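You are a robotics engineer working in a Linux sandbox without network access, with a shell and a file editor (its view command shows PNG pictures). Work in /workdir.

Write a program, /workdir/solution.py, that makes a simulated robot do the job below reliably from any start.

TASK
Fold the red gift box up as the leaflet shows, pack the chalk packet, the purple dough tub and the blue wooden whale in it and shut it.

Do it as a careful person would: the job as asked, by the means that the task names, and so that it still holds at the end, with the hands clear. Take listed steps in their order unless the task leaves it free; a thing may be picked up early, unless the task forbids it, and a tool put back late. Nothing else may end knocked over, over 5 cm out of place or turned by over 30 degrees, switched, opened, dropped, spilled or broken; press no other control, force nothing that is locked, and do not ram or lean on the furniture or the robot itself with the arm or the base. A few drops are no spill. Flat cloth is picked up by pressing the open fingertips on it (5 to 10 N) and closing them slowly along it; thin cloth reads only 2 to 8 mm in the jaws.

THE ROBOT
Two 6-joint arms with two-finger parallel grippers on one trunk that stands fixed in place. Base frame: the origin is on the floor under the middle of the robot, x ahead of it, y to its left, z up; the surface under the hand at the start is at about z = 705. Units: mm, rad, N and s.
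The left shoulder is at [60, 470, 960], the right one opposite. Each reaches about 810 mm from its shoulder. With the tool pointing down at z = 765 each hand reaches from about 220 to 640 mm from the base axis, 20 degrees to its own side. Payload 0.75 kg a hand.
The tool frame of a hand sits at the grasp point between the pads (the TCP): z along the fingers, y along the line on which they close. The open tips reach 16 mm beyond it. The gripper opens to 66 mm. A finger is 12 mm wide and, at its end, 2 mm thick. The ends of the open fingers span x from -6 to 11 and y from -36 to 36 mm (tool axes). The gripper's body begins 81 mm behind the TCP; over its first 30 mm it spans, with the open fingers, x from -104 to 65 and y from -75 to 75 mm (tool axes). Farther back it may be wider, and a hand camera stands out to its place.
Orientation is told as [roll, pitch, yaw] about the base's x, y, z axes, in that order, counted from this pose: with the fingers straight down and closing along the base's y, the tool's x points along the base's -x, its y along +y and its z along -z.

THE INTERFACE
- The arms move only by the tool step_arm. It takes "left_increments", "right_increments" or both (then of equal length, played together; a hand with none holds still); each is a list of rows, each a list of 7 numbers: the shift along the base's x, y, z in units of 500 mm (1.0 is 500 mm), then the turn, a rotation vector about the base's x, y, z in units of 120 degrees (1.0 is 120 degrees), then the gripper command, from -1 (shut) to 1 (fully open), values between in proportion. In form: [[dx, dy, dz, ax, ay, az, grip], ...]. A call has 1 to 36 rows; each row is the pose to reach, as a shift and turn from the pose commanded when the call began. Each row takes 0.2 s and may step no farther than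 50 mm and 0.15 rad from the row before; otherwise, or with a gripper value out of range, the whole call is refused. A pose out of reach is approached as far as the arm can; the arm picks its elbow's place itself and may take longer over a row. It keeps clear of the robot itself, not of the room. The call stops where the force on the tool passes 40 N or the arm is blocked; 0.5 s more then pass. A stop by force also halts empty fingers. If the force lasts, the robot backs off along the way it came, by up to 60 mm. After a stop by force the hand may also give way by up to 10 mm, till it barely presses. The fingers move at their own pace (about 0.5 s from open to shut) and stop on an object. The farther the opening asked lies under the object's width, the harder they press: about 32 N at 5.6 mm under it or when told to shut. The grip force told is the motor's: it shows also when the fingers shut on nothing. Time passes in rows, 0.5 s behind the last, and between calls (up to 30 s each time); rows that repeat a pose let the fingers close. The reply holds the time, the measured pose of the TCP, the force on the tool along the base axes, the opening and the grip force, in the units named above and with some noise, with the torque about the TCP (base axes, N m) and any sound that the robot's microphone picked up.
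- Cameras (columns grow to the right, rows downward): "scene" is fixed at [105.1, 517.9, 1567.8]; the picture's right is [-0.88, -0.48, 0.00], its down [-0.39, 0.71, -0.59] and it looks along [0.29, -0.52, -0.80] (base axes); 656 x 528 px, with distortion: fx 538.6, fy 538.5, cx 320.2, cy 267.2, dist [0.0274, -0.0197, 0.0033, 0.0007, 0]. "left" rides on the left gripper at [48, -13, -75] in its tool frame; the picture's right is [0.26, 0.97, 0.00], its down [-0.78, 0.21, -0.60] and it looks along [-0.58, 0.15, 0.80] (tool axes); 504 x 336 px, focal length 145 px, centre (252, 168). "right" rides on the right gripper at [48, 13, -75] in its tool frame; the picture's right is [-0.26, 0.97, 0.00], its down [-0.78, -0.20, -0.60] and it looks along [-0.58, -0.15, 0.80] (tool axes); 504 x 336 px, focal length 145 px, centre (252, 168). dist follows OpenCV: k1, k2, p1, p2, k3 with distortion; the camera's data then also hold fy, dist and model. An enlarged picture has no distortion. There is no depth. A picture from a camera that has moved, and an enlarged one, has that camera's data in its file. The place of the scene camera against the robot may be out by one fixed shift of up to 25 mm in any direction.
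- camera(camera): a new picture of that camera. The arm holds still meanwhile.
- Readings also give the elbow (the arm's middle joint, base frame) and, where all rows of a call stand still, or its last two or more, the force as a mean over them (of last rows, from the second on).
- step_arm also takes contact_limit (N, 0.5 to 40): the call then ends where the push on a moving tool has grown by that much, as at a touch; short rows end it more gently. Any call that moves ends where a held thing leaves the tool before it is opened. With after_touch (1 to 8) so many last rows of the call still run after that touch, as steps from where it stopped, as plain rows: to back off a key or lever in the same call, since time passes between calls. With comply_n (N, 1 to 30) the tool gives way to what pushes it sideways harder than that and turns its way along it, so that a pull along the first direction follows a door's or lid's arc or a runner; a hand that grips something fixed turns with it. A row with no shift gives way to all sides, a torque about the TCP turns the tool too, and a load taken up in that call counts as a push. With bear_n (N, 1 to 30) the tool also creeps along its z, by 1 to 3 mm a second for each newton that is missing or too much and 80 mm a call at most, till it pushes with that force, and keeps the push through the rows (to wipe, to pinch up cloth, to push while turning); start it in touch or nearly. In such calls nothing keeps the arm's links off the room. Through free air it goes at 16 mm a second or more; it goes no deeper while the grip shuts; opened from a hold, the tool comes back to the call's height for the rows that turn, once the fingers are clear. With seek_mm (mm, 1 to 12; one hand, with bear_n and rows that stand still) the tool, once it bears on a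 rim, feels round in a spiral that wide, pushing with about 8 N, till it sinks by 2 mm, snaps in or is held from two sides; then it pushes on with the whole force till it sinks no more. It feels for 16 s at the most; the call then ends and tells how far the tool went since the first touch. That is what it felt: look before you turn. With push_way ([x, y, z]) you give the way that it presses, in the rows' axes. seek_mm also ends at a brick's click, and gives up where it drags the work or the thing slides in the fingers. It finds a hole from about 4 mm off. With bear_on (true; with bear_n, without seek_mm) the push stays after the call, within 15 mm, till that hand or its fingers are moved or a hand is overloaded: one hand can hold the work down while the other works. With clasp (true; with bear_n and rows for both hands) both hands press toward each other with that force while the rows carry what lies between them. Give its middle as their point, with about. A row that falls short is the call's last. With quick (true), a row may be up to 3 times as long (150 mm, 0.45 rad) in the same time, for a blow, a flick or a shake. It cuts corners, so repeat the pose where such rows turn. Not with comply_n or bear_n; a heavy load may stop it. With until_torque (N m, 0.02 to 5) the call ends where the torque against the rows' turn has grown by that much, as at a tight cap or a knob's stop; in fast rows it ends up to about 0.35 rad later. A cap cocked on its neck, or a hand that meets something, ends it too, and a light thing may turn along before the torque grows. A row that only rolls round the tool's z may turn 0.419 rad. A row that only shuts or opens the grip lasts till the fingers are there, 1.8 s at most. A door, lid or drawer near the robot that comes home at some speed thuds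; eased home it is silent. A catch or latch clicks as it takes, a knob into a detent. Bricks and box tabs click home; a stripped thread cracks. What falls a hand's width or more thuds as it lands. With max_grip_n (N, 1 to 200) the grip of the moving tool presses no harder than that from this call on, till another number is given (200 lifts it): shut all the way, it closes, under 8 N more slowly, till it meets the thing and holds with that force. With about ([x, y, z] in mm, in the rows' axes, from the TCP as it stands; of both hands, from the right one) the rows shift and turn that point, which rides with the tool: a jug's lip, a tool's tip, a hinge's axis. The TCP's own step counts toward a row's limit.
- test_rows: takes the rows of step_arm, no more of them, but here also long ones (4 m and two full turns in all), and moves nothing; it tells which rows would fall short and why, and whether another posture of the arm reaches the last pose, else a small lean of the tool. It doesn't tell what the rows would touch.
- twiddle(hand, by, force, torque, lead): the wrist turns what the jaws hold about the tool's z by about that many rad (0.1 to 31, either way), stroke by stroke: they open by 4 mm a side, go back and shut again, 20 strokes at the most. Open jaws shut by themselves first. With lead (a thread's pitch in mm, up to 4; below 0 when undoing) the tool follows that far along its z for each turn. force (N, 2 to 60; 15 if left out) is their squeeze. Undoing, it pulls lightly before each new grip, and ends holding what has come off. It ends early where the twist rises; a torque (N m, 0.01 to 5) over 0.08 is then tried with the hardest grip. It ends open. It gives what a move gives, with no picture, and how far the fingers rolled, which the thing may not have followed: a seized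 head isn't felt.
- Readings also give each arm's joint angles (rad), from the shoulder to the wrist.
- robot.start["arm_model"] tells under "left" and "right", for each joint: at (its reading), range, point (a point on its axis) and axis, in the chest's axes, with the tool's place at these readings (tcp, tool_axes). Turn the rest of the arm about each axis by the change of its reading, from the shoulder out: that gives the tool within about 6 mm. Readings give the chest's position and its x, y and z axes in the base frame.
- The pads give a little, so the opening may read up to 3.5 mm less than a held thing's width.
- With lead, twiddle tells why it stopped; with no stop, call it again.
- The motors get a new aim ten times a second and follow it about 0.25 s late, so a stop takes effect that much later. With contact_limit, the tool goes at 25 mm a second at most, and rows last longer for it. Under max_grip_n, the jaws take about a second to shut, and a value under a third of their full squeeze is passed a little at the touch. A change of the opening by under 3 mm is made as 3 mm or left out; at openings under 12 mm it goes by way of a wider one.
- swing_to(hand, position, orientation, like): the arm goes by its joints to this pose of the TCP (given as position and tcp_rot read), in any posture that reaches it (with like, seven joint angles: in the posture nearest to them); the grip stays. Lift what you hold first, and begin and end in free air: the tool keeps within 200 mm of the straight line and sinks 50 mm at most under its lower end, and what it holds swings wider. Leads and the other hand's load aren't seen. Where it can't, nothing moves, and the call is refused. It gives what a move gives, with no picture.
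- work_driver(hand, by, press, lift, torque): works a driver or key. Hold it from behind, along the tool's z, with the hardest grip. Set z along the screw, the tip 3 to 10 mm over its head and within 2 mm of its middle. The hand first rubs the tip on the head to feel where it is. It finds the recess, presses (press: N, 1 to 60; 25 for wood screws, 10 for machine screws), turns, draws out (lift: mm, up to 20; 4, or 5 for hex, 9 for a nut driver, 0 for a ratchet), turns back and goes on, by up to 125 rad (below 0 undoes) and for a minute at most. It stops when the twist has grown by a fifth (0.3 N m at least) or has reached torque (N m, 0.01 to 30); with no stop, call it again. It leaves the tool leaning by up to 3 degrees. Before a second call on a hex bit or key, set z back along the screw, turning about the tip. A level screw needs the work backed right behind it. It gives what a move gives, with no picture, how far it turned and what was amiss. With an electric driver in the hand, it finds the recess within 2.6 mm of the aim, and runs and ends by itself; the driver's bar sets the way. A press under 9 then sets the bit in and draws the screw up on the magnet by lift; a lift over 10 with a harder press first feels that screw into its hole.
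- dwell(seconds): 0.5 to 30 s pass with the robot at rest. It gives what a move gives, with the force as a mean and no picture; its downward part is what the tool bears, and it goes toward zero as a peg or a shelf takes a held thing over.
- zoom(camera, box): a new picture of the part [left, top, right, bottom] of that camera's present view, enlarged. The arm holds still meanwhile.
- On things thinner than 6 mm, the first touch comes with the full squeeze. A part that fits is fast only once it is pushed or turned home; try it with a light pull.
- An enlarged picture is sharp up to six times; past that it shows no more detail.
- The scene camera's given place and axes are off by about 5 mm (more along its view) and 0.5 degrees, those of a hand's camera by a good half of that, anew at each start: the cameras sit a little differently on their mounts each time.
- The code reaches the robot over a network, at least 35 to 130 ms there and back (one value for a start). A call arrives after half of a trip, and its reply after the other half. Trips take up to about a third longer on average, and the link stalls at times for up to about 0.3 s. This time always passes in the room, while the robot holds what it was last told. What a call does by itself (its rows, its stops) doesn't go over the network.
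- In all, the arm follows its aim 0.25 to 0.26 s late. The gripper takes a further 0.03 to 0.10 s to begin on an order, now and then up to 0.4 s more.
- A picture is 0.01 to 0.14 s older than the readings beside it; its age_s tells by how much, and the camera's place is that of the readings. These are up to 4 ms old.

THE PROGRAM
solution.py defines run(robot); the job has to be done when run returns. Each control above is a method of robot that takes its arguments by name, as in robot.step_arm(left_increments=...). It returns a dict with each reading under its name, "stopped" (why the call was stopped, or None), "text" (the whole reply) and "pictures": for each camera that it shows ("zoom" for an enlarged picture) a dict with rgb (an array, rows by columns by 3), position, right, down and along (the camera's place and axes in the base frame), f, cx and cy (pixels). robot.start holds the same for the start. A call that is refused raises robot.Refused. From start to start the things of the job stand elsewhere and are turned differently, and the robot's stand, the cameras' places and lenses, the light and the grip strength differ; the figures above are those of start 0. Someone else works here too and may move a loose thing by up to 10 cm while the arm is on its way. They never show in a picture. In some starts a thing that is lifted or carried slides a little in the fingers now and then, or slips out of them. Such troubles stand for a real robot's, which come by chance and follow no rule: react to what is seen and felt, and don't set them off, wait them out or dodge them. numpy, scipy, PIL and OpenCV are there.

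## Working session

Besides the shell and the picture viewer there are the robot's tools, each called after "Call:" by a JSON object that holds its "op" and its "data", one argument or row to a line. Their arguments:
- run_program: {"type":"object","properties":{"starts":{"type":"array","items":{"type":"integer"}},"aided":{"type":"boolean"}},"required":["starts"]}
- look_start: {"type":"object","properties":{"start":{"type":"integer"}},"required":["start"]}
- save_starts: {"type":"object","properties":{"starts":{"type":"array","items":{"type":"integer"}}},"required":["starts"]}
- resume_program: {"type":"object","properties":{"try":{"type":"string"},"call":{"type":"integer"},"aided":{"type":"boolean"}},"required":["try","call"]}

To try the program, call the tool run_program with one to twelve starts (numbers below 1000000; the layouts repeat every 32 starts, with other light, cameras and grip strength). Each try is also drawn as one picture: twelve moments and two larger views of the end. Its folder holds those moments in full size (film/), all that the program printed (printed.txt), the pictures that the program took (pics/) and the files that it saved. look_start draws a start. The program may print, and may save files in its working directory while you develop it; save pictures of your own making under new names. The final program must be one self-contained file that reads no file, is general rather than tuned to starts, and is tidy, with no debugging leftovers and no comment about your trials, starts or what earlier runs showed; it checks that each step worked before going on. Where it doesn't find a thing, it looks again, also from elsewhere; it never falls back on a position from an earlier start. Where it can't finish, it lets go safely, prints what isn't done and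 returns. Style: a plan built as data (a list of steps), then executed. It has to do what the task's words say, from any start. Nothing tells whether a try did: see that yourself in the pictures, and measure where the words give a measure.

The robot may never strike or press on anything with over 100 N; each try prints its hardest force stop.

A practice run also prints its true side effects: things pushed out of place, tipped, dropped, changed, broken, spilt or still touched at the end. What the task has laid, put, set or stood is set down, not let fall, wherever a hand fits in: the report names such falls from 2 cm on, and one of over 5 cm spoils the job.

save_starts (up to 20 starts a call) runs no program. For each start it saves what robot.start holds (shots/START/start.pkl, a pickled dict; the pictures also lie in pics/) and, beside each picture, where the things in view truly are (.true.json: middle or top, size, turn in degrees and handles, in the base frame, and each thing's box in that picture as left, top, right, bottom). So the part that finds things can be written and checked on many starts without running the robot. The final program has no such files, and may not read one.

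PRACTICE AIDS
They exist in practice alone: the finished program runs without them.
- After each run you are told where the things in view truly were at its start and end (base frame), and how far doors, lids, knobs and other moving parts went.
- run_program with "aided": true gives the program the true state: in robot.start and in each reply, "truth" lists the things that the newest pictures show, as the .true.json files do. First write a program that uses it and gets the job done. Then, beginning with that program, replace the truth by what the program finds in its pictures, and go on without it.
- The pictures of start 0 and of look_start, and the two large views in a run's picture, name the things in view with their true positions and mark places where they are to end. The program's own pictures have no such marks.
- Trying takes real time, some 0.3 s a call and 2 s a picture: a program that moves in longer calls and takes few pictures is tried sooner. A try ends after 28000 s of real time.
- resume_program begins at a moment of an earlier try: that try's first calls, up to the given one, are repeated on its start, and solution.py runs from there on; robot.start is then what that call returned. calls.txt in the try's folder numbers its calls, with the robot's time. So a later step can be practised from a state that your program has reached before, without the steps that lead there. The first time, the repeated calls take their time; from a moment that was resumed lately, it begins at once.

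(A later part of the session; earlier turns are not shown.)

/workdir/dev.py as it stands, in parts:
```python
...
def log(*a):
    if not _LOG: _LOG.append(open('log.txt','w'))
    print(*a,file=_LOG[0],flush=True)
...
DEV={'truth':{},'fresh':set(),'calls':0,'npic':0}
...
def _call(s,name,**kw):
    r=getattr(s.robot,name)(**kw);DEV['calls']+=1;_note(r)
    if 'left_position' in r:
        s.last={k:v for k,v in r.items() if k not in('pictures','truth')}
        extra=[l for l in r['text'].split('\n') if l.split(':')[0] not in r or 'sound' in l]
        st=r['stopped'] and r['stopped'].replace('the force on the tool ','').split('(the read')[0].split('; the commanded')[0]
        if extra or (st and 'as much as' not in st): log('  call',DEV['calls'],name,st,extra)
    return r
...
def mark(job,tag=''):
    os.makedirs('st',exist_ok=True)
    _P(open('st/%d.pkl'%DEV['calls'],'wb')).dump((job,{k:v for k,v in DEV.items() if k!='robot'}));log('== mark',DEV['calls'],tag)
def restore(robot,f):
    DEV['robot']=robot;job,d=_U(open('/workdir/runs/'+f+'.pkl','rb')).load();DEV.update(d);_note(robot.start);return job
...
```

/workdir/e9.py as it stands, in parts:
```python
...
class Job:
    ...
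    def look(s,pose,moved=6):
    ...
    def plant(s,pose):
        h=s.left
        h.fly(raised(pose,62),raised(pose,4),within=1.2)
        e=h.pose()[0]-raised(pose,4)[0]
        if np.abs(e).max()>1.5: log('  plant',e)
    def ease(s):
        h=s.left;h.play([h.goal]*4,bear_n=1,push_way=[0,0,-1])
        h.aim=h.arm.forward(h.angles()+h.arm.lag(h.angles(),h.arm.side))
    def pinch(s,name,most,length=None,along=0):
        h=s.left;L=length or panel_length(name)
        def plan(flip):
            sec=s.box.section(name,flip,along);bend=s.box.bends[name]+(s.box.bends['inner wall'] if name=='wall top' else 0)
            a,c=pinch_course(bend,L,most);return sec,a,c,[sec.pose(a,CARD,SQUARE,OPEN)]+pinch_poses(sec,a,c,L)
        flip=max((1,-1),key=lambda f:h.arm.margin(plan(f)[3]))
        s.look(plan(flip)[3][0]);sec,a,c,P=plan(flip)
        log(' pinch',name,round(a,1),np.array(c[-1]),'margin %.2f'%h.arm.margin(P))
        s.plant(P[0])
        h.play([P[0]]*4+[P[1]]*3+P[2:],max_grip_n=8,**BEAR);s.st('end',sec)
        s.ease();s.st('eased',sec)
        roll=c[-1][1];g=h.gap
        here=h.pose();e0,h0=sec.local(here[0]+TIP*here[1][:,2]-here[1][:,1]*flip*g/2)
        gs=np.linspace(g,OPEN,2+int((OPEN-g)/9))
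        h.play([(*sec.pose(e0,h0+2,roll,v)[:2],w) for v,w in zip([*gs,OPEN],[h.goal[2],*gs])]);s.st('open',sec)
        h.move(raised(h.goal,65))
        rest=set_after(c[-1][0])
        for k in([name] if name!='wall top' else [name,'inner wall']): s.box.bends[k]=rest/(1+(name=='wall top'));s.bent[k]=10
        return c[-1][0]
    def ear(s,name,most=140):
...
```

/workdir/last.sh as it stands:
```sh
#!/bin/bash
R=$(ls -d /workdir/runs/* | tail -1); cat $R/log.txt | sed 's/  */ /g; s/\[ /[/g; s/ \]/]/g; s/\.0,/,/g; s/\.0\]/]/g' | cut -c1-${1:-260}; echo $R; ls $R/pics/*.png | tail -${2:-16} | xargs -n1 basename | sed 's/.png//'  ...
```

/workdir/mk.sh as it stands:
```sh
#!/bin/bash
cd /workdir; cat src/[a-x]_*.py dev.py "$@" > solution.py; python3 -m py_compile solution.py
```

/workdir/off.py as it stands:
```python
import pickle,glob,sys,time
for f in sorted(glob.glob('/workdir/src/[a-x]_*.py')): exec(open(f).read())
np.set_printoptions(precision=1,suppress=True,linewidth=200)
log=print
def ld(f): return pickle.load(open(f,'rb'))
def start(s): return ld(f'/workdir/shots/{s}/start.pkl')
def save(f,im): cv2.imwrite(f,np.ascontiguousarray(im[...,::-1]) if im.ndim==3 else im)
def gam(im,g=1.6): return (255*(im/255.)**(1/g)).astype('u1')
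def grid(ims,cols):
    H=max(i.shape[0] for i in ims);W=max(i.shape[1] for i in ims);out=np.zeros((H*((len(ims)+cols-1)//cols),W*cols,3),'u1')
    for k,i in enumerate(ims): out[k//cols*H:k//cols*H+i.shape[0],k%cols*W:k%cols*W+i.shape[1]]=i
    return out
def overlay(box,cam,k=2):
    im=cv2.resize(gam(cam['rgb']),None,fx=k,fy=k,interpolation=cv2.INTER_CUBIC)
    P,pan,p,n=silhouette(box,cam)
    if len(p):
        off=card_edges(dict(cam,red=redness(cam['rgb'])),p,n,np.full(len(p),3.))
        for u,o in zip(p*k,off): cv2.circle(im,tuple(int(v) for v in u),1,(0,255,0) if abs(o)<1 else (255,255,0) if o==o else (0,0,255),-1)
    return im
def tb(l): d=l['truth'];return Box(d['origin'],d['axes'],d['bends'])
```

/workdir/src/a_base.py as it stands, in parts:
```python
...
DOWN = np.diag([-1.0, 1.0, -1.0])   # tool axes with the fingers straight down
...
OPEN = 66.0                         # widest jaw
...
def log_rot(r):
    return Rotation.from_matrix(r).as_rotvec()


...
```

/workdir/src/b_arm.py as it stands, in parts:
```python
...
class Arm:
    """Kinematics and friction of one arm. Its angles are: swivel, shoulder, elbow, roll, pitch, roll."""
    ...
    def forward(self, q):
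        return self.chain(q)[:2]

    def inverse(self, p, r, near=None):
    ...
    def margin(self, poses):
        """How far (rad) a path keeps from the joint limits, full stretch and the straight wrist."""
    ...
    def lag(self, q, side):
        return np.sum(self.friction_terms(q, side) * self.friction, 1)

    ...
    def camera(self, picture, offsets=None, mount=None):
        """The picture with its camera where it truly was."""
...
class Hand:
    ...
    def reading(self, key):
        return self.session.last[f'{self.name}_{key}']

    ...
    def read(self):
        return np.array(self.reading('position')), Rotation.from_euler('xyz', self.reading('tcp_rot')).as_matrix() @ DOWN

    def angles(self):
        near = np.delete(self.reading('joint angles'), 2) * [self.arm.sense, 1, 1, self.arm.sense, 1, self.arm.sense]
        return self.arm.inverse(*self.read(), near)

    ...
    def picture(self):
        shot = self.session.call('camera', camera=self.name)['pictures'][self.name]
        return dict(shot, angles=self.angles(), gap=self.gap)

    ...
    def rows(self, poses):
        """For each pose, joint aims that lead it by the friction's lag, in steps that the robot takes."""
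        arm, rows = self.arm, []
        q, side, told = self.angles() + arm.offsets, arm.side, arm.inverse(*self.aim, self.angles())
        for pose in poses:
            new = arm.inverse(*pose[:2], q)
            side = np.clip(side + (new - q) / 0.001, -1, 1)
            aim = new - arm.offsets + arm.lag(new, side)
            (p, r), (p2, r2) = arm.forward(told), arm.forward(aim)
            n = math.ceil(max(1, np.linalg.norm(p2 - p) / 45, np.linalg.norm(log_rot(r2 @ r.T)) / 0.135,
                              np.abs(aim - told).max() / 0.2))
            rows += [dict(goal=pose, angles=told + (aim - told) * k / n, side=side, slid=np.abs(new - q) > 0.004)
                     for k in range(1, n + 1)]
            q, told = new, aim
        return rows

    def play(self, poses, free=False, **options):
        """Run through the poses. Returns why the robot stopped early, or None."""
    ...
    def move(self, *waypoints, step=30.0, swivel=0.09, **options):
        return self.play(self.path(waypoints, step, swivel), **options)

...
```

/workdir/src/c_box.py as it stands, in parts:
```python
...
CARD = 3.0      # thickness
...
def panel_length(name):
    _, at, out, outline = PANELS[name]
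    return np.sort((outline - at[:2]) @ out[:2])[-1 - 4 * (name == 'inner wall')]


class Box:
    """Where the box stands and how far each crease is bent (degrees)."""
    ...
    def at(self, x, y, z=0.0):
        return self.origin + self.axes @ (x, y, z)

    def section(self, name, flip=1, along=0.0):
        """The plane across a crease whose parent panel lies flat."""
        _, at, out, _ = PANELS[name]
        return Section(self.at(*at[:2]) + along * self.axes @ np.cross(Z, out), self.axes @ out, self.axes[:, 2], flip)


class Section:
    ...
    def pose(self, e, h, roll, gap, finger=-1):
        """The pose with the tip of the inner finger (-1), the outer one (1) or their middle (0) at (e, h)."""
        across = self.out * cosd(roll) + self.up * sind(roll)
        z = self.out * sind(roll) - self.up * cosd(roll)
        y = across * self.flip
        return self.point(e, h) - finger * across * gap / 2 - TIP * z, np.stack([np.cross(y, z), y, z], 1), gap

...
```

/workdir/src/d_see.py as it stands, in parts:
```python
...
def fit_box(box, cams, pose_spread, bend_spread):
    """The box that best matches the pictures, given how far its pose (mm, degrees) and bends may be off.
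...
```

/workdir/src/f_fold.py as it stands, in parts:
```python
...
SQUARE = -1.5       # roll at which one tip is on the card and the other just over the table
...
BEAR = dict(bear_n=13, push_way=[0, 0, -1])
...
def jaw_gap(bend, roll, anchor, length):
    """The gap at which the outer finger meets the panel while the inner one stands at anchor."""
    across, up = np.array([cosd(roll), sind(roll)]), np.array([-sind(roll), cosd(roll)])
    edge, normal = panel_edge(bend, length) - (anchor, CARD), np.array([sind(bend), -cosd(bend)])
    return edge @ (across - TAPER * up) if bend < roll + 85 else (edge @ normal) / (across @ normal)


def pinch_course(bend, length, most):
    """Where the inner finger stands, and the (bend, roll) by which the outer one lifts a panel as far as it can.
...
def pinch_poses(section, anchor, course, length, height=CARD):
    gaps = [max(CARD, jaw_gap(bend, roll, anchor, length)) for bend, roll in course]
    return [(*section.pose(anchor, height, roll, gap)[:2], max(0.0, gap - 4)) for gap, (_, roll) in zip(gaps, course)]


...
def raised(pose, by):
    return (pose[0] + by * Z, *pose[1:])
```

```bash
cd /workdir && ./last.sh
```

```text
look 50 0.69 [13.2 -1.3 -0.2] -0.2 rs=69~3 | rbe=-1 rs=70 @471,387,706 y176 t0
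 pinch left side -10.5 [48. 39.2] margin 0.10
 plant [-0.4 0.9 -2.3]
 end 54 A [-2.5 5.8] B [39. 41.7] g 54.9 0.1 F [-4. 0. 11.] rfe=-1 rs=69 @478,386,706 y176 t0
 eased 55 A [-5.5 5.8] B [36.7 41.] g 54.9 0.1 F [4. 0. 3.] rfe=-1 rs=69 @476,386,706 y176 t0
 open 56 A [-7.1 5.8] B [44.2 47.1] g 65.8 0.2 F [0. -0. 2.] rs=69 @474,386,706 y176 t0
look 60 0.70 [12.6 -0.4 -0.2] -0.1 rs=69~3 ls=1~3 | rfe=-1 rs=69 @473,387,706 y176 t0
 pinch left side -10.5 [48.1 39.2] margin 0.11
 end 63 A [-1.1 5.8] B [39.7 40.9] g 53.8 0.1 F [-3. 1. 11.] rfe=-1 rs=69 @483,385,706 y176 t0
 eased 64 A [-3.3 5.9] B [37.5 40.5] g 53.5 0.0 F [4. -2. 3.] rfe=-1 rs=69 @481,386,706 y176 t0
 open 65 A [-4.6 6.] B [46.3 46.7] g 65.2 0.1 F [-1. -1. 2.] rfe=-1 rs=69 @479,386,706 y176 t0
look 69 0.71 [12.6 -0.3 -0.] -0.3 rs=69~2 ls=2~3 | rfe=-1 rs=69 @478,386,706 y176 t0
 pinch left side -10.6 [48.9 39.1] margin 0.11
 plant [-3.4 1.4 -3.3]
 end 73 A [-4.7 5.6] B [37.1 41.1] g 54.9 0.1 F [-3. 1. 10.] rfe=-1 rs=69 @487,385,706 y176 t0
 eased 74 A [-6. 5.7] B [35.8 40.8] g 54.6 0.0 F [3. -2. 4.] rfe=-1 rs=69 @486,385,706 y176 t0
 open 75 A [-7.5 5.7] B [43.7 46.6] g 65.5 0.2 F [-0. 0. 3.] rfe=-1 rs=69 @484,386,706 y176 t0
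look 79 0.57 [12.9 -1.3 -1.] -0.2 rs=69~1 ls=1~1 | rbe=-1 rfe=-1 rs=69 @482,386,706 y177 t0
== mark 79 sides
look 81 0.51 [14.8 -2. -0.7] 0.3 rs=70~1 ls=0~1 | rbe=-1 rfe=-1 rs=69 @482,386,706 y177 t0
 ear right front ear margin 0.64
 end 84 [431.8 434.7 709.6] g 14.0 6.5 F [-1. 1. 17.] rbe=-1 rfe=140 rs=69 @486,385,706 y175 t0
 call 85 step_arm stopped in row 4 (left hand): the held thing left the tool []
 back 86 [429.9 451.9 710.6] g 46.5 0.4 F [1. -3. 8.] rbe=-1 rfe=77 rs=69 @474,372,706 y180 t0
look 90 0.50 [13.1 0.2 -0.2] -0.3 rs=69~2 ls=0~1 rfe=73~12 | rbe=-1 rfe=77 rs=69 @474,373,707 y180 t0
 ear left front ear margin 0.30
 end 95 [565.7 425.1 709.5] g 2.8 0.0 F [-6. 4. 17.] rbe=-1 rfe=76 rs=69 @475,373,706 y180 t0
 back 97 [556.1 432.6 710.7] g 46.2 0.3 F [3. 0. 1.] rfe=76 rs=69 @469,362,706 y179 t0
look 101 0.65 [13.1 0.3 -0.3] -0.2 rs=69~2 ls=1~2 rfe=76~8 lfe=77~10 | rfe=76 rs=69 @469,362,707 y180 t0
 ear left back ear margin 0.25
 plant [-0.4 -2.4 -0.6]
 end 106 [557.2 304.2 709.3] g 3.1 0.0 F [-4. -1. 14.] rbe=-1 rs=69 @470,361,706 y179 t0
 back 108 [551.5 302.2 710.6] g 46.2 0.2 F [-1. 1. 2.] rbe=-1 rfe=76 rs=69 @466,376,706 y-180 t0
look 112 0.58 [13.8 0.3 -0.7] -0.3 rs=71~1 ls=0~1 rfe=76~8 lfe=1~1 lbe=73~12 | rbe=-1 rfe=76 rs=69 @466,376,706 y-180 t0
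 ear right back ear margin 0.63
 plant [-1.9 2.8 -2.3]
 end 117 [411.4 328.8 709.1] g 17.4 6.4 F [-3. 1. 18.] rbe=144 rfe=76 rs=66 @468,379,706 y-175 t0
 call 118 step_arm stopped in row 4 (left hand): the held thing left the tool []
 back 119 [412.4 311.4 710.3] g 45.9 0.9 F [-5. 3. 10.] rbe=79 rfe=76 rs=67 @457,391,706 y-179 t0
look 123 0.58 [13.5 -2.1 0.6] -0.4 rs=68~2 ls=-0~1 rfe=73~4 lfe=1~2 lbe=-0~9 rbe=73~12 | rbe=79 rfe=76 rs=67 @457,391,706 y-179 t0
== mark 123 ear
/workdir/runs/020_start21
063_left 067_left 079_left 090_left 102_left 104_left 108_zoom 114_left 121_zoom 127_left 133_zoom 140_left 146_zoom 152_left 
```

```bash
cd /workdir && cat > t.py <<'E'
exec(open('off.py').read())
S=start(21);arm=Arm(S,'left')
for f in sorted(glob.glob('runs/017_start21/looks/*.pkl'))[:4]+sorted(glob.glob('runs/020_start21/looks/*.pkl')):
    l=ld(f);e=l['extra'];arm.offsets=e['off'];arm.mount=e['mount'];d=e['box'];T=tb(l)
    b=Box(d['origin'],d['axes'],T.bends);cam=arm.camera(l['pic'])
    b,_,q=fit_box(b,[cam],[8,8,3,.4,.4,3],{})
    b,_,q=fit_box(b,[cam],[3,3,5,3,3,1],{})
    p,r=arm.forward(l['pic']['angles']+arm.offsets)
    print(f[-7:],'%.2f'%q,b.origin-T.origin,np.degrees(log_rot(b.axes@T.axes.T)),'q',np.degrees(l['pic']['angles']),p,'x',r[:,0])
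print(np.degrees(arm.offsets),arm.mount[:3],np.degrees(arm.mount[3:]))
E
python3 t.py
```

```text
020.pkl 0.69 [13.4 -0.4  0.8] [-0.3  0.1 -0.2] q [ -13.7   21.   117.     1.3   46.  -102.3] [361.  398.  823.3] x [-0.1 -1.  -0. ]
029.pkl 0.70 [13.3 -0.7  0.6] [-0.2  0.2 -0.2] q [ -13.6   21.6  116.     1.2   46.4 -101.9] [365.9 397.1 824. ] x [-0.1 -1.  -0. ]
037.pkl 0.70 [13.3 -0.6  0.7] [-0.2 -0.  -0.3] q [ -13.6   23.   114.     1.1   47.3 -102. ] [374.  394.8 823.3] x [-0.1 -1.  -0. ]
047.pkl 0.56 [13.7 -0.  -0.5] [-0.2  0.4 -0.1] q [-10.4  54.7  71.3  -3.5 105.2 -96.9] [397.5 393.3 826.4] x [-0.1 -1.   0. ]
050.pkl 0.69 [13.2 -1.3 -0.2] [ 0.1  0.  -0.2] q [-10.   59.9  48.2   0.6  78.6  81.9] [592.2 376.  822.7] x [0.1 1.  0. ]
060.pkl 0.71 [12.8 -1.2 -0.1] [ 0.1  0.2 -0.2] q [-9.7 59.1 49.9  0.8 77.6 82.5] [589.3 380.1 822. ] x [0.1 1.  0. ]
069.pkl 0.72 [12.9 -1.   0.2] [ 0.1  0.1 -0.3] q [-9.5 59.5 49.2  0.5 78.  82.4] [590.9 380.3 821.6] x [0.1 1.  0. ]
079.pkl 0.62 [12.6 -1.1 -0.4] [-0.1 -0.2 -0.4] q [-10.9  40.7  85.3   0.7  60.  -12.7] [486.7 388.1 816.9] x [-1.  0.  0.]
081.pkl 0.57 [13.3 -2.1 -0.1] [ 0.   0.1 -0.2] q [ -4.1  27.5 107.6   3.2  53.2 -56.3] [397.4 452.6 820.9] x [-0.7 -0.7  0. ]
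090.pkl 0.49 [13.2 -0.5  0.2] [-0.   0.3 -0.2] q [-4.3 56.1 55.6  2.5 70.3 64.1] [598.4 435.  821.8] x [-0.3  0.9  0. ]
101.pkl 0.77 [13.1  0.4 -0.1] [-0.  -0.2 -0.2] q [-15.9  57.2  53.4   0.4  71.  -86.4] [584.8 319.2 821.9] x [-0.4 -0.9  0. ]
112.pkl 0.69 [14.6  0.6  0.5] [ 0.3  0.8 -0.2] q [-25.9  30.1 103.1  -3.3  53.9  27. ] [380.1 303.  821. ] x [-0.6  0.8  0. ]
123.pkl 0.59 [13.1 -1.2  0.3] [-0.1 -0.2 -0.5] q [-12.5  37.7  89.    0.7  58.  -15.3] [474.2 377.9 823.9] x [-1. -0.  0.]
[ 0.  -0.3  0.1 -0.7 -4.   2.3] [ 1.  -2.6 -2.4] [0.1 0.4 0.1]
```

```bash
cd /workdir && cat > r.py <<'E'
def run(robot):
    s=restore(robot,'017_start21/st/47');h=s.left
    name='left side';L=panel_length(name)
    def plan(flip):
        sec=s.box.section(name,flip,0);bend=s.box.bends[name]
        a,c=pinch_course(bend,L,140);return sec,a,c,[sec.pose(a,CARD,SQUARE,OPEN)]+pinch_poses(sec,a,c,L)
    flip=max((1,-1),key=lambda f:h.arm.margin(plan(f)[3]))
    s.look(plan(flip)[3][0]);sec,a,c,P=plan(flip)
    log([(round(p[2],1)) for p in P],np.array(c))
    def st(t):
        h.picture();s.st(t,sec);log('    dq',1000*(h.arm.inverse(*h.aim,h.angles())-h.angles()),'side',h.arm.side,'lag',1000*h.arm.lag(h.angles(),h.arm.side),'T',h.reading('wrist_torque'))
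    s.plant(P[0]);st('plant')
    h.play([P[0]]*4,max_grip_n=8,**BEAR);st('bear')
    h.play([P[1]]*3,max_grip_n=8,**BEAR);st('close')
    h.play(P[2:6],max_grip_n=8,**BEAR);st('roll')
    log(h.arm.friction*1000)
E
./mk.sh e9.py r.py
```

```text
(no output)
```

Call:
{"op": "resume_program", "data": {
  "try": "017_start21",
  "call": 47,
  "aided": true
}}

```text
start 21: the program ran to its end; ended at 103 s after 13 calls; force stops 0; side effects: gift box is still touched; picture: runs/021_start21/film.png
truly, at the start (base frame, mm): red gift box middle [464.0, 389.0, 706.0], turned 176.0 degrees; chalk packet middle [569.0, -102.0, 720.0], turned -81.0 degrees; red gift box inside top [464.0, 388.0, 708.0], turned 176.0 degrees; purple dough tub middle [484.0, -118.0, 725.0], turned -86.0 degrees; blue wooden whale middle [400.0, -109.0, 720.0], turned -94.0 degrees; tray of presents middle [483.0, -108.0, 712.0], turned -86.0 degrees; red gift box lid middle [451.0, 191.0, 706.0], turned to 0.0 degrees (shut 90.0, open 0.0); red gift box right lid wing middle [344.0, 195.0, 706.0], turned to 0.0 degrees (shut 90.0, open 0.0); red gift box back wall middle [457.0, 287.0, 706.0], turned to -0.0 degrees (shut 90.0, open 0.0); red gift box lid flap middle [444.0, 98.0, 706.0], turned to 0.0 degrees (shut 90.0, open 0.0); red gift box right back ear middle [341.0, 296.0, 706.0], turned to 0.0 degrees (shut 90.0, open 0.0); red gift box left lid wing middle [557.0, 180.0, 706.0], turned to 0.0 degrees (shut 90.0, open 0.0); red gift box left back ear middle [574.0, 280.0, 706.0], turned to 0.0 degrees (shut 90.0, open 0.0); red gift box right side middle [348.0, 397.0, 706.0], turned to 0.0 degrees (shut 90.0, open 0.0); middle birch drawer middle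 [481.0, -178.0, 591.0], slid to 0.0 (shut 0.0, open 304.0); blue cylinder block middle [708.0, -93.0, 724.0], turned -73.0 degrees
truly, at the end (base frame, mm): red gift box middle [477.0, 386.0, 706.0], turned 175.0 degrees; chalk packet middle [569.0, -102.0, 720.0], turned -81.0 degrees; red gift box inside top [477.0, 385.0, 708.0], turned 175.0 degrees; purple dough tub middle [484.0, -118.0, 725.0], turned -86.0 degrees; blue wooden whale middle [400.0, -109.0, 720.0], turned -94.0 degrees; red gift box left side middle [593.0, 377.0, 707.0], turned to 1.1 degrees (shut 90.0, open 0.0); red gift box left front ear middle [601.0, 479.0, 707.0], turned to 0.0 degrees (shut 90.0, open 0.0); red gift box left back ear middle [585.0, 276.0, 707.0], turned to 0.2 degrees (shut 90.0, open 0.0); red gift box front wall middle [485.0, 488.0, 707.0], turned to 0.1 degrees (shut 90.0, open 0.0); red gift box back wall middle [469.0, 284.0, 706.0], turned to 0.1 degrees (shut 90.0, open 0.0); red gift box wall top middle [487.0, 517.0, 707.0], turned to -0.0 degrees (shut 90.0, open 0.0); red gift box inner wall middle [489.0, 545.0, 707.0], turned to -0.0 degrees (shut 90.0, open 0.0); gift box leaflet middle [783.0, 381.0, 838.0], turned -79.0 degrees; red gift box left lid wing middle [567.0, 176.0, 707.0], turned to 0.1 degrees (shut 90.0, open 0.0); red gift box right side middle [376.0, 394.0, 731.0], turned to 69.4 degrees (shut 90.0, open 0.0); left birch drawer middle [481.0, 244.0, 591.0], slid to 0.0 (shut 0.0, open 304.0)
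truly, parts that move: red gift box lid turns from 90 (shut) to 0 (open) degrees: 0 at the start, -0.1 to 0 on the way, -0.1 at the end; red gift box right lid wing turns from 90 (shut) to 0 (open) degrees: 0 at the start, 0 to 0 on the way, 0 at the end; red gift box back wall turns from 90 (shut) to 0 (open) degrees: -0 at the start, -0 to 0.1 on the way, 0.1 at the end; red gift box lid flap turns from 90 (shut) to 0 (open) degrees: 0 at the start, 0 to 0 on the way, 0 at the end; red gift box right back ear turns from 90 (shut) to 0 (open) degrees: 0 at the start, -1.3 to 0 on the way, -1.3 at the end; red gift box left lid wing turns from 90 (shut) to 0 (open) degrees: 0 at the start, 0 to 0.1 on the way, 0.1 at the end; red gift box left back ear turns from 90 (shut) to 0 (open) degrees: 0 at the start, 0 to 0.2 on the way, 0.2 at the end; red gift box right side turns from 90 (shut) to 0 (open) degrees: 0 at the start, 0 to 69.6 on the way, 69.4 at the end
```

```bash
cd /workdir && ./last.sh; R=$(ls -d runs/*|tail -1); python3 - $R <<'E'
import sys,glob
exec(open('/workdir/off.py').read())
fs=sorted(glob.glob(sys.argv[1]+'/pics/*left.png'))[-4:]
save('/workdir/v/a.png',grid([cv2.resize(gam(cv2.imread(f)[...,::-1])[90:200,170:370],None,fx=3.5,fy=3.5,interpolation=cv2.INTER_CUBIC) for f in fs],2))
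E
```

```text
look 50 0.69 [13.2 -1.3 -0.2] -0.2 rs=69~3 | rbe=-1 rs=70 @471,387,706 y176 t0
[66, np.float64(58.2), np.float64(58.1), np.float64(58.0), np.float64(57.9), np.float64(57.8), np.float64(57.6), np.float64(57.4), np.float64(57.2), np.float64(57.0), np.float64(56.8), np.float64(56.5), np.float64(56.2), np.float64(55.9), np.float64(55.6), np.
 [3. 1.]
 [6. 3.5]
 [9. 6.]
 [12. 8.5]
 [15. 11.]
 [18. 13.5]
 [21. 16.]
 [24. 18.6]
 [27. 21.1]
 [30. 23.6]
 [33. 26.2]
 [36. 28.8]
 [39. 31.4]
 [42. 33.9]
 [45. 36.6]
 [48. 39.2]]
 plant [-0.4 0.9 -2.3]
 plant 54 A [-11.1 4.8] B [55. 2.9] g 66.1 0.0 F [3. 0. -1.] rs=70 @471,387,706 y176 t0
 dq [-0.4 -33.5 8.6 2.8 -1.8 -5.9] side [1. -1. 1. -1. -1. 1.] lag [4. -29. 8. -5.9 -3. 4.] T [0, -0.06, -0.01]
 bear 56 A [-8.6 4.5] B [57.5 3.3] g 66.1 0.4 F [-11. 0. 18.] rs=70 @473,387,706 y176 t0
 dq [-5.8 -5.8 -5.2 0.5 2. -4.2] side [-1. 1. -0.5 1. -1. -1.] lag [-4. -9. -5.2 1.5 -3. -3.3] T [0.1, 0.68, 0.03]
 close 58 A [-7.8 4.4] B [54.9 3.6] g 62.7 6.8 F [2. 1. 10.] rs=70 @474,387,706 y176 t0
 dq [-6.7 -25.1 6.8 -1. 7.9 -6.2] side [-1. -1. 1. -0. -1. -1.] lag [-4. -29. 8. -2.4 -3. -3.3] T [0.14, 0.44, -0.05]
 roll 60 A [-5.7 4.5] B [52.4 13.8] g 58.8 2.3 F [-4. 1. 16.] ls=1 rs=69 @477,386,706 y175 t0
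 dq [-5.8 -27.1 11.3 2.3 5.1 -8.8] side [-1. -1. 1. 1. -1. -1.] lag [-4. -27.8 7.9 1.5 -2.9 -3.3] T [0.05, 0.66, -0.01]
[[0. 0. 4. 0.]
 [-1.2 -13.4 5.4 3.5]
 [-0.1 -1. 6.1 5.1]
 [-2.2 -0.7 3.7 0.1]
 [-0.1 4.2 2.9 -0.4]
 [0.4 -0.6 3.7 0.]]
/workdir/runs/021_start21
063_left 067_left 071_left 074_left 076_left 078_left 
```

View /workdir/v/a.png

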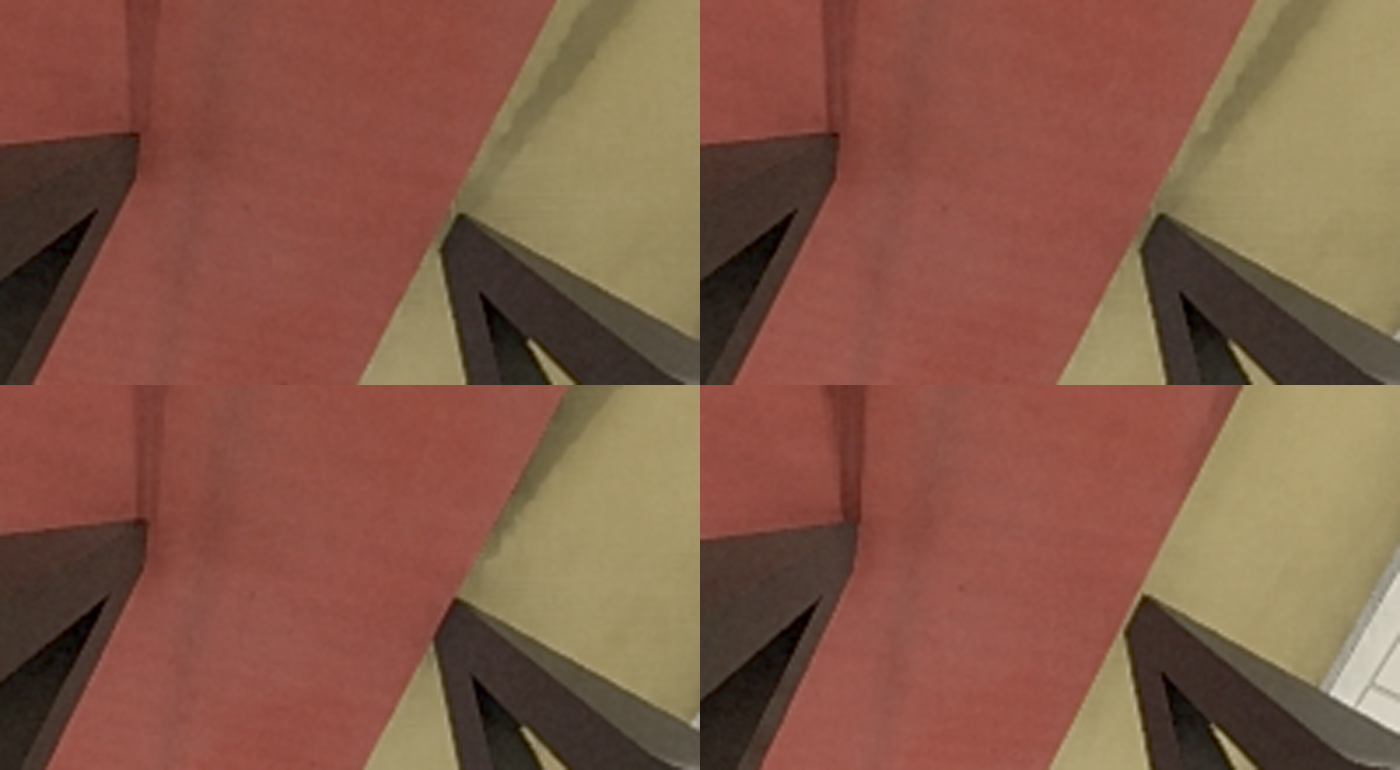

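```bash
cd /workdir && python3 - <<'E'
s=open('src/b_arm.py').read()
s=s.replace('''        for pose in poses:
            new = arm.inverse(*pose[:2], q)''','''        for index, pose in enumerate(poses):
            new = arm.inverse(*pose[:2], q)''')
s=s.replace('''            rows += [dict(goal=pose, angles=told + (aim - told) * k / n, side=side, slid=np.abs(new - q) > 0.004)
                     for k in range(1, n + 1)]''','''            rows += [dict(index=index, goal=pose, angles=told + (aim - told) * k / n, side=side,
                          slid=np.abs(new - q) > 0.004) for k in range(1, n + 1)]''')
open('src/b_arm.py','w').write(s)
s=open('dev.py').read()
s=s.replace(".split('(the read')[0].split('; the commanded')[0]",".split('(the read')[0]")
open('dev.py','w').write(s)
s=open('e9.py').read()
s=s.replace("return sec,a,c,[sec.pose(a,CARD,SQUARE,OPEN)]+pinch_poses(sec,a,c,L)",'''P=pinch_poses(sec,a,c,L)
            g=jaw_gap(bend,SQUARE,a,L)
            if bend<8: P=[sec.pose(a,CARD,-3.8,OPEN)]*4+[(*sec.pose(a,CARD,r,max(g,v))[:2],v) for r,v in zip(np.linspace(-3.8,0,8),np.linspace(g,g-12,8))]+[(*p[:2],p[2]-8) for p in P[1:]]
            else: P=[sec.pose(a,CARD,SQUARE,OPEN)]*4+P[:1]*2+P
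            return sec,a,c,P''')
s=s.replace("h.play([P[0]]*4+[P[1]]*3+P[2:],max_grip_n=8,**BEAR)","h.play(P,max_grip_n=8,**BEAR)")
s=s.replace("moved=6","moved=9")
open('e9.py','w').write(s)
E
cat > r.py <<'E'
def run(robot):
    j=restore(robot,'017_start21/st/47');h=j.left
    for k in range(3): j.pinch('left side',140)
    j.look((j.box.at(0,0),DOWN));mark(j,'sides')
    assert j.box.bends['left side']>50
    for n in('right front','left front','left back','right back'): j.ear(n+' ear')
    j.look((j.box.at(0,0),DOWN));mark(j,'ear')
E
./mk.sh e9.py r.py
```

```text
(no output)
```

Call:
{"op": "resume_program", "data": {
  "try": "017_start21",
  "call": 47,
  "aided": true
}}

```text
start 21: the program crashed; ended at 162 s after 36 calls; force stops 0; side effects: none; picture: runs/022_start21/film.png
truly, at the start (base frame, mm): red gift box middle [464.0, 389.0, 706.0], turned 176.0 degrees; chalk packet middle [569.0, -102.0, 720.0], turned -81.0 degrees; red gift box inside top [464.0, 388.0, 708.0], turned 176.0 degrees; purple dough tub middle [484.0, -118.0, 725.0], turned -86.0 degrees; blue wooden whale middle [400.0, -109.0, 720.0], turned -94.0 degrees; tray of presents middle [483.0, -108.0, 712.0], turned -86.0 degrees; red gift box lid middle [451.0, 191.0, 706.0], turned to 0.0 degrees (shut 90.0, open 0.0); red gift box right lid wing middle [344.0, 195.0, 706.0], turned to 0.0 degrees (shut 90.0, open 0.0); red gift box back wall middle [457.0, 287.0, 706.0], turned to -0.0 degrees (shut 90.0, open 0.0); red gift box lid flap middle [444.0, 98.0, 706.0], turned to 0.0 degrees (shut 90.0, open 0.0); red gift box right back ear middle [341.0, 296.0, 706.0], turned to 0.0 degrees (shut 90.0, open 0.0); red gift box left lid wing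 middle [557.0, 180.0, 706.0], turned to 0.0 degrees (shut 90.0, open 0.0); red gift box left back ear middle [574.0, 280.0, 706.0], turned to 0.0 degrees (shut 90.0, open 0.0); red gift box right side middle [348.0, 397.0, 706.0], turned to 0.0 degrees (shut 90.0, open 0.0); middle birch drawer middle [481.0, -178.0, 591.0], slid to 0.0 (shut 0.0, open 304.0); blue cylinder block middle [708.0, -93.0, 724.0], turned -73.0 degrees
truly, at the end (base frame, mm): red gift box middle [474.0, 389.0, 707.0], turned 176.0 degrees; chalk packet middle [569.0, -102.0, 720.0], turned -81.0 degrees; red gift box inside top [474.0, 387.0, 708.0], turned 176.0 degrees; purple dough tub middle [484.0, -118.0, 725.0], turned -86.0 degrees; blue wooden whale middle [400.0, -109.0, 720.0], turned -94.0 degrees; red gift box right side middle [374.0, 396.0, 730.0], turned to 68.9 degrees (shut 90.0, open 0.0); red gift box front wall middle [481.0, 491.0, 706.0], turned to 0.0 degrees (shut 90.0, open 0.0); red gift box back wall middle [468.0, 287.0, 707.0], turned to -0.0 degrees (shut 90.0, open 0.0); red gift box right front ear middle [380.0, 498.0, 730.0], turned to -1.2 degrees (shut 90.0, open 0.0); red gift box left side middle [591.0, 381.0, 707.0], turned to 0.1 degrees (shut 90.0, open 0.0); red gift box right back ear middle [367.0, 294.0, 730.0], turned to -1.2 degrees (shut 90.0, open 0.0); red gift box wall top middle [483.0, 520.0, 706.0], turned to 0.0 degrees (shut 90.0, open 0.0); red gift box inner wall middle [485.0, 548.0, 707.0], turned to 0.0 degrees (shut 90.0, open 0.0); red gift box left front ear middle [598.0, 484.0, 707.0], turned to 0.0 degrees (shut 90.0, open 0.0); red gift box left back ear middle [585.0, 280.0, 707.0], turned to 0.2 degrees (shut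 90.0, open 0.0); red gift box lid middle [461.0, 190.0, 706.0], turned to 0.0 degrees (shut 90.0, open 0.0)
truly, parts that move: red gift box lid turns from 90 (shut) to 0 (open) degrees: 0 at the start, -0.1 to 0 on the way, 0 at the end; red gift box right lid wing turns from 90 (shut) to 0 (open) degrees: 0 at the start, 0 to 0 on the way, 0 at the end; red gift box back wall turns from 90 (shut) to 0 (open) degrees: -0 at the start, -0 to 0.1 on the way, -0 at the end; red gift box lid flap turns from 90 (shut) to 0 (open) degrees: 0 at the start, 0 to 0 on the way, 0 at the end; red gift box right back ear turns from 90 (shut) to 0 (open) degrees: 0 at the start, -1.3 to 0 on the way, -1.2 at the end; red gift box left lid wing turns from 90 (shut) to 0 (open) degrees: 0 at the start, 0 to 0.1 on the way, 0.1 at the end; red gift box left back ear turns from 90 (shut) to 0 (open) degrees: 0 at the start, 0 to 0.2 on the way, 0.2 at the end; red gift box right side turns from 90 (shut) to 0 (open) degrees: 0 at the start, 0 to 69.6 on the way, 68.9 at the end
Traceback (most recent call last):
  File "solution.py", line 788, in run
    assert j.box.bends['left side']>50
           ^^^^^^^^^^^^^^^^^^^^^^^^^^^
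AssertionError
```

```bash
cd /workdir && ./last.sh
```

```text
look 50 0.72 [13.5 -1.2 -0.] -0.2 rs=70~3 | rbe=-1 rs=70 @471,387,706 y176 t0
 pinch left side -10.5 [48. 39.2] margin 0.10
 end 55 A [2. 5.5] B [37.9 36.8] g 47.6 0.0 F [-5. 2. 14.] rs=70 @477,386,706 y176 t0
 eased 56 A [-1.2 5.7] B [35.1 36.4] g 47.6 0.1 F [4. -1. 3.] rs=69 @474,387,706 y176 t0
 open 57 A [-3.6 5.5] B [47.5 46.4] g 65.5 0.0 F [0. -1. 2.] rs=69 @471,388,706 y176 t0
look 61 0.70 [12.4 -0.6 -0.2] -0.1 rs=69~3 ls=2~3 | rbe=-1 rs=69 @470,389,707 y176 t0
 pinch left side -10.5 [48.1 39.2] margin 0.10
 plant [-1.8 0.2 -0.8]
 end 66 A [1.3 5.6] B [37.4 37.1] g 47.9 0.2 F [-4. 0. 14.] rbe=-1 rs=69 @478,388,706 y176 t0
 eased 67 A [-2.6 6.] B [34. 36.9] g 47.9 0.1 F [4. -1. 3.] rbe=-1 rs=69 @475,388,706 y176 t0
 open 68 A [-4.1 6.2] B [47. 46.7] g 65.2 0.0 F [2. -2. 2.] rs=69 @473,388,706 y176 t0
look 72 0.72 [12.8 -0.6 -0.1] -0.1 rs=69~2 ls=1~3 | rfe=-1 rs=69 @473,389,706 y176 t0
 pinch left side -10.5 [48.2 39.2] margin 0.11
 end 77 A [1.3 5.3] B [36.4 35.8] g 46.5 0.0 F [-4. 1. 13.] rfe=-1 rs=69 @479,388,706 y176 t0
 eased 78 A [-2.5 5.8] B [33.2 35.7] g 46.5 0.1 F [4. -1. 3.] rfe=-1 rs=69 @476,389,706 y176 t0
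 open 79 A [-3.4 5.8] B [48. 46.9] g 65.8 0.0 F [-2. 0. 1.] rs=69 @475,389,706 y176 t0
look 83 0.59 [12.9 -1.2 -0.6] -0.1 rs=69~1 ls=1~1 | rbe=-1 rfe=-1 rs=69 @474,389,707 y176 t0
== mark 83 sides
/workdir/runs/022_start21
063_left 067_left 080_left 094_left 107_left 
```

```bash
cd /workdir && cat > r.py <<'E'
def run(robot):
    s=restore(robot,'017_start21/st/47');h=s.left
    name='left side';L=panel_length(name)
    for gr,sq in ((8,-3.8),(8,-5),(16,-3.8)):
        def plan(flip):
            sec=s.box.section(name,flip,0);bend=s.box.bends[name]
            a,c=pinch_course(bend,L,140);return sec,a,c,[sec.pose(a,CARD,sq,OPEN)]+pinch_poses(sec,a,c,L)
        flip=max((1,-1),key=lambda f:h.arm.margin(plan(f)[3]))
        s.look(plan(flip)[3][0]);sec,a,c,P=plan(flip)
        def st(t):
            h.picture();s.st(t,sec)
        s.plant(P[0])
        h.play([P[0]]*4,max_grip_n=gr,**BEAR);st('bear')
        for r,v in((-3,58),(-2,54),(-1,50),(1,46),(4,46),(10,46)):
            h.play([(*sec.pose(a,CARD,r,62)[:2],v)]*2,max_grip_n=gr,**BEAR);st('r%d'%r)
        s.ease();h.move((None,None,66),(None,));h.move(raised(h.goal,65))
        if DEV['truth']['left side']['now']>8: break
E
./mk.sh e9.py r.py
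```

```text
(no output)
```

Call:
{"op": "resume_program", "data": {
  "try": "017_start21",
  "call": 47,
  "aided": true
}}

```text
start 21: the program ran to its end; ended at 148 s after 66 calls; force stops 0; side effects: none; picture: runs/023_start21/film.png
truly, at the start (base frame, mm): red gift box middle [464.0, 389.0, 706.0], turned 176.0 degrees; chalk packet middle [569.0, -102.0, 720.0], turned -81.0 degrees; red gift box inside top [464.0, 388.0, 708.0], turned 176.0 degrees; purple dough tub middle [484.0, -118.0, 725.0], turned -86.0 degrees; blue wooden whale middle [400.0, -109.0, 720.0], turned -94.0 degrees; tray of presents middle [483.0, -108.0, 712.0], turned -86.0 degrees; red gift box lid middle [451.0, 191.0, 706.0], turned to 0.0 degrees (shut 90.0, open 0.0); red gift box right lid wing middle [344.0, 195.0, 706.0], turned to 0.0 degrees (shut 90.0, open 0.0); red gift box back wall middle [457.0, 287.0, 706.0], turned to -0.0 degrees (shut 90.0, open 0.0); red gift box lid flap middle [444.0, 98.0, 706.0], turned to 0.0 degrees (shut 90.0, open 0.0); red gift box right back ear middle [341.0, 296.0, 706.0], turned to 0.0 degrees (shut 90.0, open 0.0); red gift box left lid wing middle [557.0, 180.0, 706.0], turned to 0.0 degrees (shut 90.0, open 0.0); red gift box left back ear middle [574.0, 280.0, 706.0], turned to 0.0 degrees (shut 90.0, open 0.0); red gift box right side middle [348.0, 397.0, 706.0], turned to 0.0 degrees (shut 90.0, open 0.0); middle birch drawer middle [481.0, -178.0, 591.0], slid to 0.0 (shut 0.0, open 304.0); blue cylinder block middle [708.0, -93.0, 724.0], turned -73.0 degrees
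truly, at the end (base frame, mm): red gift box middle [443.0, 386.0, 707.0], turned 178.0 degrees; chalk packet middle [569.0, -102.0, 720.0], turned -81.0 degrees; red gift box inside top [443.0, 384.0, 708.0], turned 178.0 degrees; purple dough tub middle [484.0, -118.0, 725.0], turned -86.0 degrees; blue wooden whale middle [400.0, -109.0, 720.0], turned -94.0 degrees; red gift box left side middle [560.0, 383.0, 707.0], turned to 0.1 degrees (shut 90.0, open 0.0); red gift box left back ear middle [557.0, 281.0, 707.0], turned to 0.2 degrees (shut 90.0, open 0.0); red gift box left front ear middle [563.0, 485.0, 707.0], turned to 0.1 degrees (shut 90.0, open 0.0); red gift box back wall middle [440.0, 284.0, 707.0], turned to -0.0 degrees (shut 90.0, open 0.0); red gift box front wall middle [446.0, 488.0, 707.0], turned to 0.1 degrees (shut 90.0, open 0.0); red gift box wall top middle [447.0, 517.0, 707.0], turned to -0.0 degrees (shut 90.0, open 0.0); gift box leaflet middle [783.0, 381.0, 838.0], turned -79.0 degrees; red gift box inner wall middle [448.0, 546.0, 707.0], turned to -0.0 degrees (shut 90.0, open 0.0); red gift box left lid wing middle [543.0, 181.0, 707.0], turned to 0.1 degrees (shut 90.0, open 0.0); red gift box right side middle [342.0, 389.0, 730.0], turned to 68.9 degrees (shut 90.0, open 0.0); red gift box lid middle [437.0, 187.0, 707.0], turned to -0.0 degrees (shut 90.0, open 0.0)
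truly, parts that move: red gift box lid turns from 90 (shut) to 0 (open) degrees: 0 at the start, -0.1 to 0 on the way, -0 at the end; red gift box right lid wing turns from 90 (shut) to 0 (open) degrees: 0 at the start, 0 to 0 on the way, 0 at the end; red gift box back wall turns from 90 (shut) to 0 (open) degrees: -0 at the start, -0 to 0.1 on the way, -0 at the end; red gift box lid flap turns from 90 (shut) to 0 (open) degrees: 0 at the start, 0 to 0 on the way, 0 at the end; red gift box right back ear turns from 90 (shut) to 0 (open) degrees: 0 at the start, -1.3 to 0 on the way, -1.3 at the end; red gift box left lid wing turns from 90 (shut) to 0 (open) degrees: 0 at the start, 0 to 0.1 on the way, 0.1 at the end; red gift box left back ear turns from 90 (shut) to 0 (open) degrees: 0 at the start, 0 to 0.2 on the way, 0.2 at the end; red gift box right side turns from 90 (shut) to 0 (open) degrees: 0 at the start, 0 to 69.6 on the way, 68.9 at the end
```

```bash
cd /workdir && ./last.sh 200 30; R=$(ls -d runs/*|tail -1); python3 - $R <<'E'
import sys,glob
exec(open('/workdir/off.py').read())
fs=sorted(glob.glob(sys.argv[1]+'/pics/*left.png'))[2:8]
save('/workdir/v/a.png',grid([cv2.resize(gam(cv2.imread(f)[...,::-1])[110:190,190:330],None,fx=3.5,fy=3.5,interpolation=cv2.INTER_CUBIC) for f in fs],3))
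E
```

```text
look 50 0.71 [13.6 -1.1 0.2] -0.2 rs=70~3 | rbe=-1 rs=70 @471,387,706 y176 t0
 plant [-2.1 -0.8 -1.3]
 bear 55 A [-8.1 5.2] B [55.1 1.1] g 63.3 0.1 F [-13. 2. 22.] rs=70 @471,387,706 y176 t0
 r-3 57 A [-5. 3.9] B [51.7 1.7] g 56.8 0.1 F [4. -1. 8.] rs=70 @471,387,706 y176 t0
 r-2 59 A [-4.9 3.9] B [51.4 2.4] g 56.3 5.5 F [1. 0. 13.] rs=70 @471,387,706 y176 t0
 r-1 61 A [-4.8 4.] B [51.5 3.5] g 56.3 6.7 F [-1. 0. 15.] ls=2 rs=70 @471,387,706 y176 t0
 r1 63 A [-4.9 3.7] B [51.4 5.2] g 56.3 6.9 F [-1. -0. 14.] ls=4 rs=70 @471,387,706 y176 t0
 r4 65 A [-4.8 3.8] B [51.1 8.2] g 56.0 6.6 F [-1. 1. 14.] ls=8 rs=70 @471,387,706 y176 t0
 r10 67 A [-0.6 4.2] B [45.6 12.7] g 47.0 1.7 F [-4. 1. 14.] rs=69 @476,387,706 y176 t0
look 73 0.72 [13.3 -0.8 0.3] -0.3 rs=69~3 | rfe=-1 rs=69 @466,387,706 y177 t0
 bear 77 A [-6.9 6.8] B [56.5 1.6] g 63.6 0.1 F [-12. 3. 17.] rs=69 @466,387,706 y177 t0
 r-3 79 A [-2.6 4.3] B [55.1 2.6] g 57.7 0.0 F [6. -1. 8.] rs=69 @466,387,706 y177 t0
 r-2 81 A [-2.1 3.9] B [52.2 3.] g 54.3 1.8 F [-0. 1. 14.] rs=69 @466,387,706 y177 t0
 r-1 83 A [-2. 4.] B [51.8 4.] g 53.8 9.1 F [-1. 1. 15.] ls=2 rs=69 @466,387,706 y177 t0
 r1 85 A [-2.1 4.3] B [51.7 6.1] g 53.8 9.4 F [-1. 2. 14.] ls=4 rs=69 @466,387,706 y177 t0
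 r4 87 A [-2.1 3.9] B [51.5 8.5] g 53.8 8.4 F [-2. 0. 15.] ls=7 rs=69 @466,387,706 y177 t0
 r10 89 A [-0.4 4.3] B [46.6 13.4] g 47.9 1.4 F [-5. 1. 14.] rs=69 @468,386,706 y176 t0
look 95 0.71 [13.2 -1.1 -0.1] -0.2 rs=69~3 | rfe=-1 rs=69 @459,386,707 y178 t0
 bear 98 A [-6.2 5.1] B [56.7 1.6] g 63.0 0.1 F [-12. 2. 20.] rs=69 @459,386,707 y178 t0
 r-3 100 A [-1.5 4.6] B [55.9 3.1] g 57.4 0.1 F [5. 0. 9.] rs=69 @459,386,706 y178 t0
 r-2 102 A [-1.5 4.2] B [53.7 3.4] g 55.2 1.7 F [-0. -0. 14.] rs=69 @460,386,706 y178 t0
 r-1 104 A [-1. 4.4] B [52.2 4.4] g 53.2 7.0 F [0. 0. 13.] rs=69 @460,386,706 y178 t0
 r1 106 A [3. 4.4] B [50.2 6.5] g 47.3 1.1 F [1. -0. 12.] rs=69 @459,386,706 y178 t0
 r4 108 A [2.8 4.5] B [49.9 8.8] g 47.3 1.3 F [1. 1. 14.] rs=69 @459,386,706 y178 t0
 r10 110 A [3. 4.5] B [49.1 13.9] g 47.0 0.2 F [-1. 0. 14.] rs=69 @459,386,706 y178 t0
/workdir/runs/023_start21
063_left 067_left 073_left 075_left 077_left 079_left 081_left 084_left 086_left 093_left 097_left 100_left 102_left 104_left 106_left 108_left 110_left 117_left 121_left 123_left 125_left 127_left 130_left 132_left 134_left 
```

View /workdir/v/a.png

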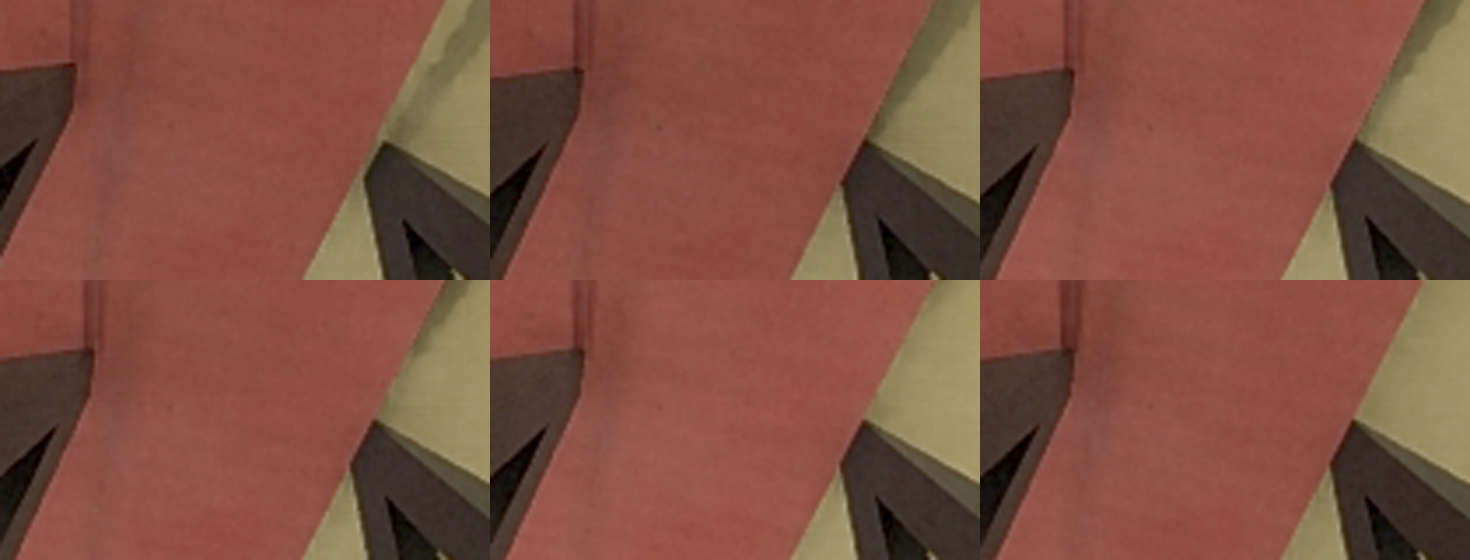

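```bash
cd /workdir && cat > r.py <<'E'
def run(robot):
    s=restore(robot,'017_start21/st/47');h=s.left
    name='left side';L=panel_length(name)
    def plan(flip):
        sec=s.box.section(name,flip,0);bend=s.box.bends[name]
        a,c=pinch_course(bend,L,140);return sec,a,c,[sec.pose(a,CARD,-3,OPEN)]+pinch_poses(sec,a,c,L)
    flip=max((1,-1),key=lambda f:h.arm.margin(plan(f)[3]))
    s.look(plan(flip)[3][0]);sec,a,c,P=plan(flip)
    def st(t):
        h.picture();s.st(t,sec);log('    dq',1000*(h.arm.inverse(*h.aim,h.angles())-h.angles()),'side',h.arm.side,np.degrees(h.angles()))
    s.plant(P[0])
    h.play([P[0]]*4,max_grip_n=8,**BEAR);st('bear')
    for r,v in((-3,58),(-2,54),(-1,50)):
        h.play([(*sec.pose(a,CARD,r,62)[:2],v)]*2,**BEAR);st('r%d'%r)
    for r0 in range(0,36,4):
        h.play([(*sec.pose(a,CARD,r,62)[:2],46) for r in range(r0,r0+4)],**BEAR);st('r%d'%(r0+3))
        if DEV['truth']['left side']['now']<2: break
E
./mk.sh e9.py r.py
```

```text
(no output)
```

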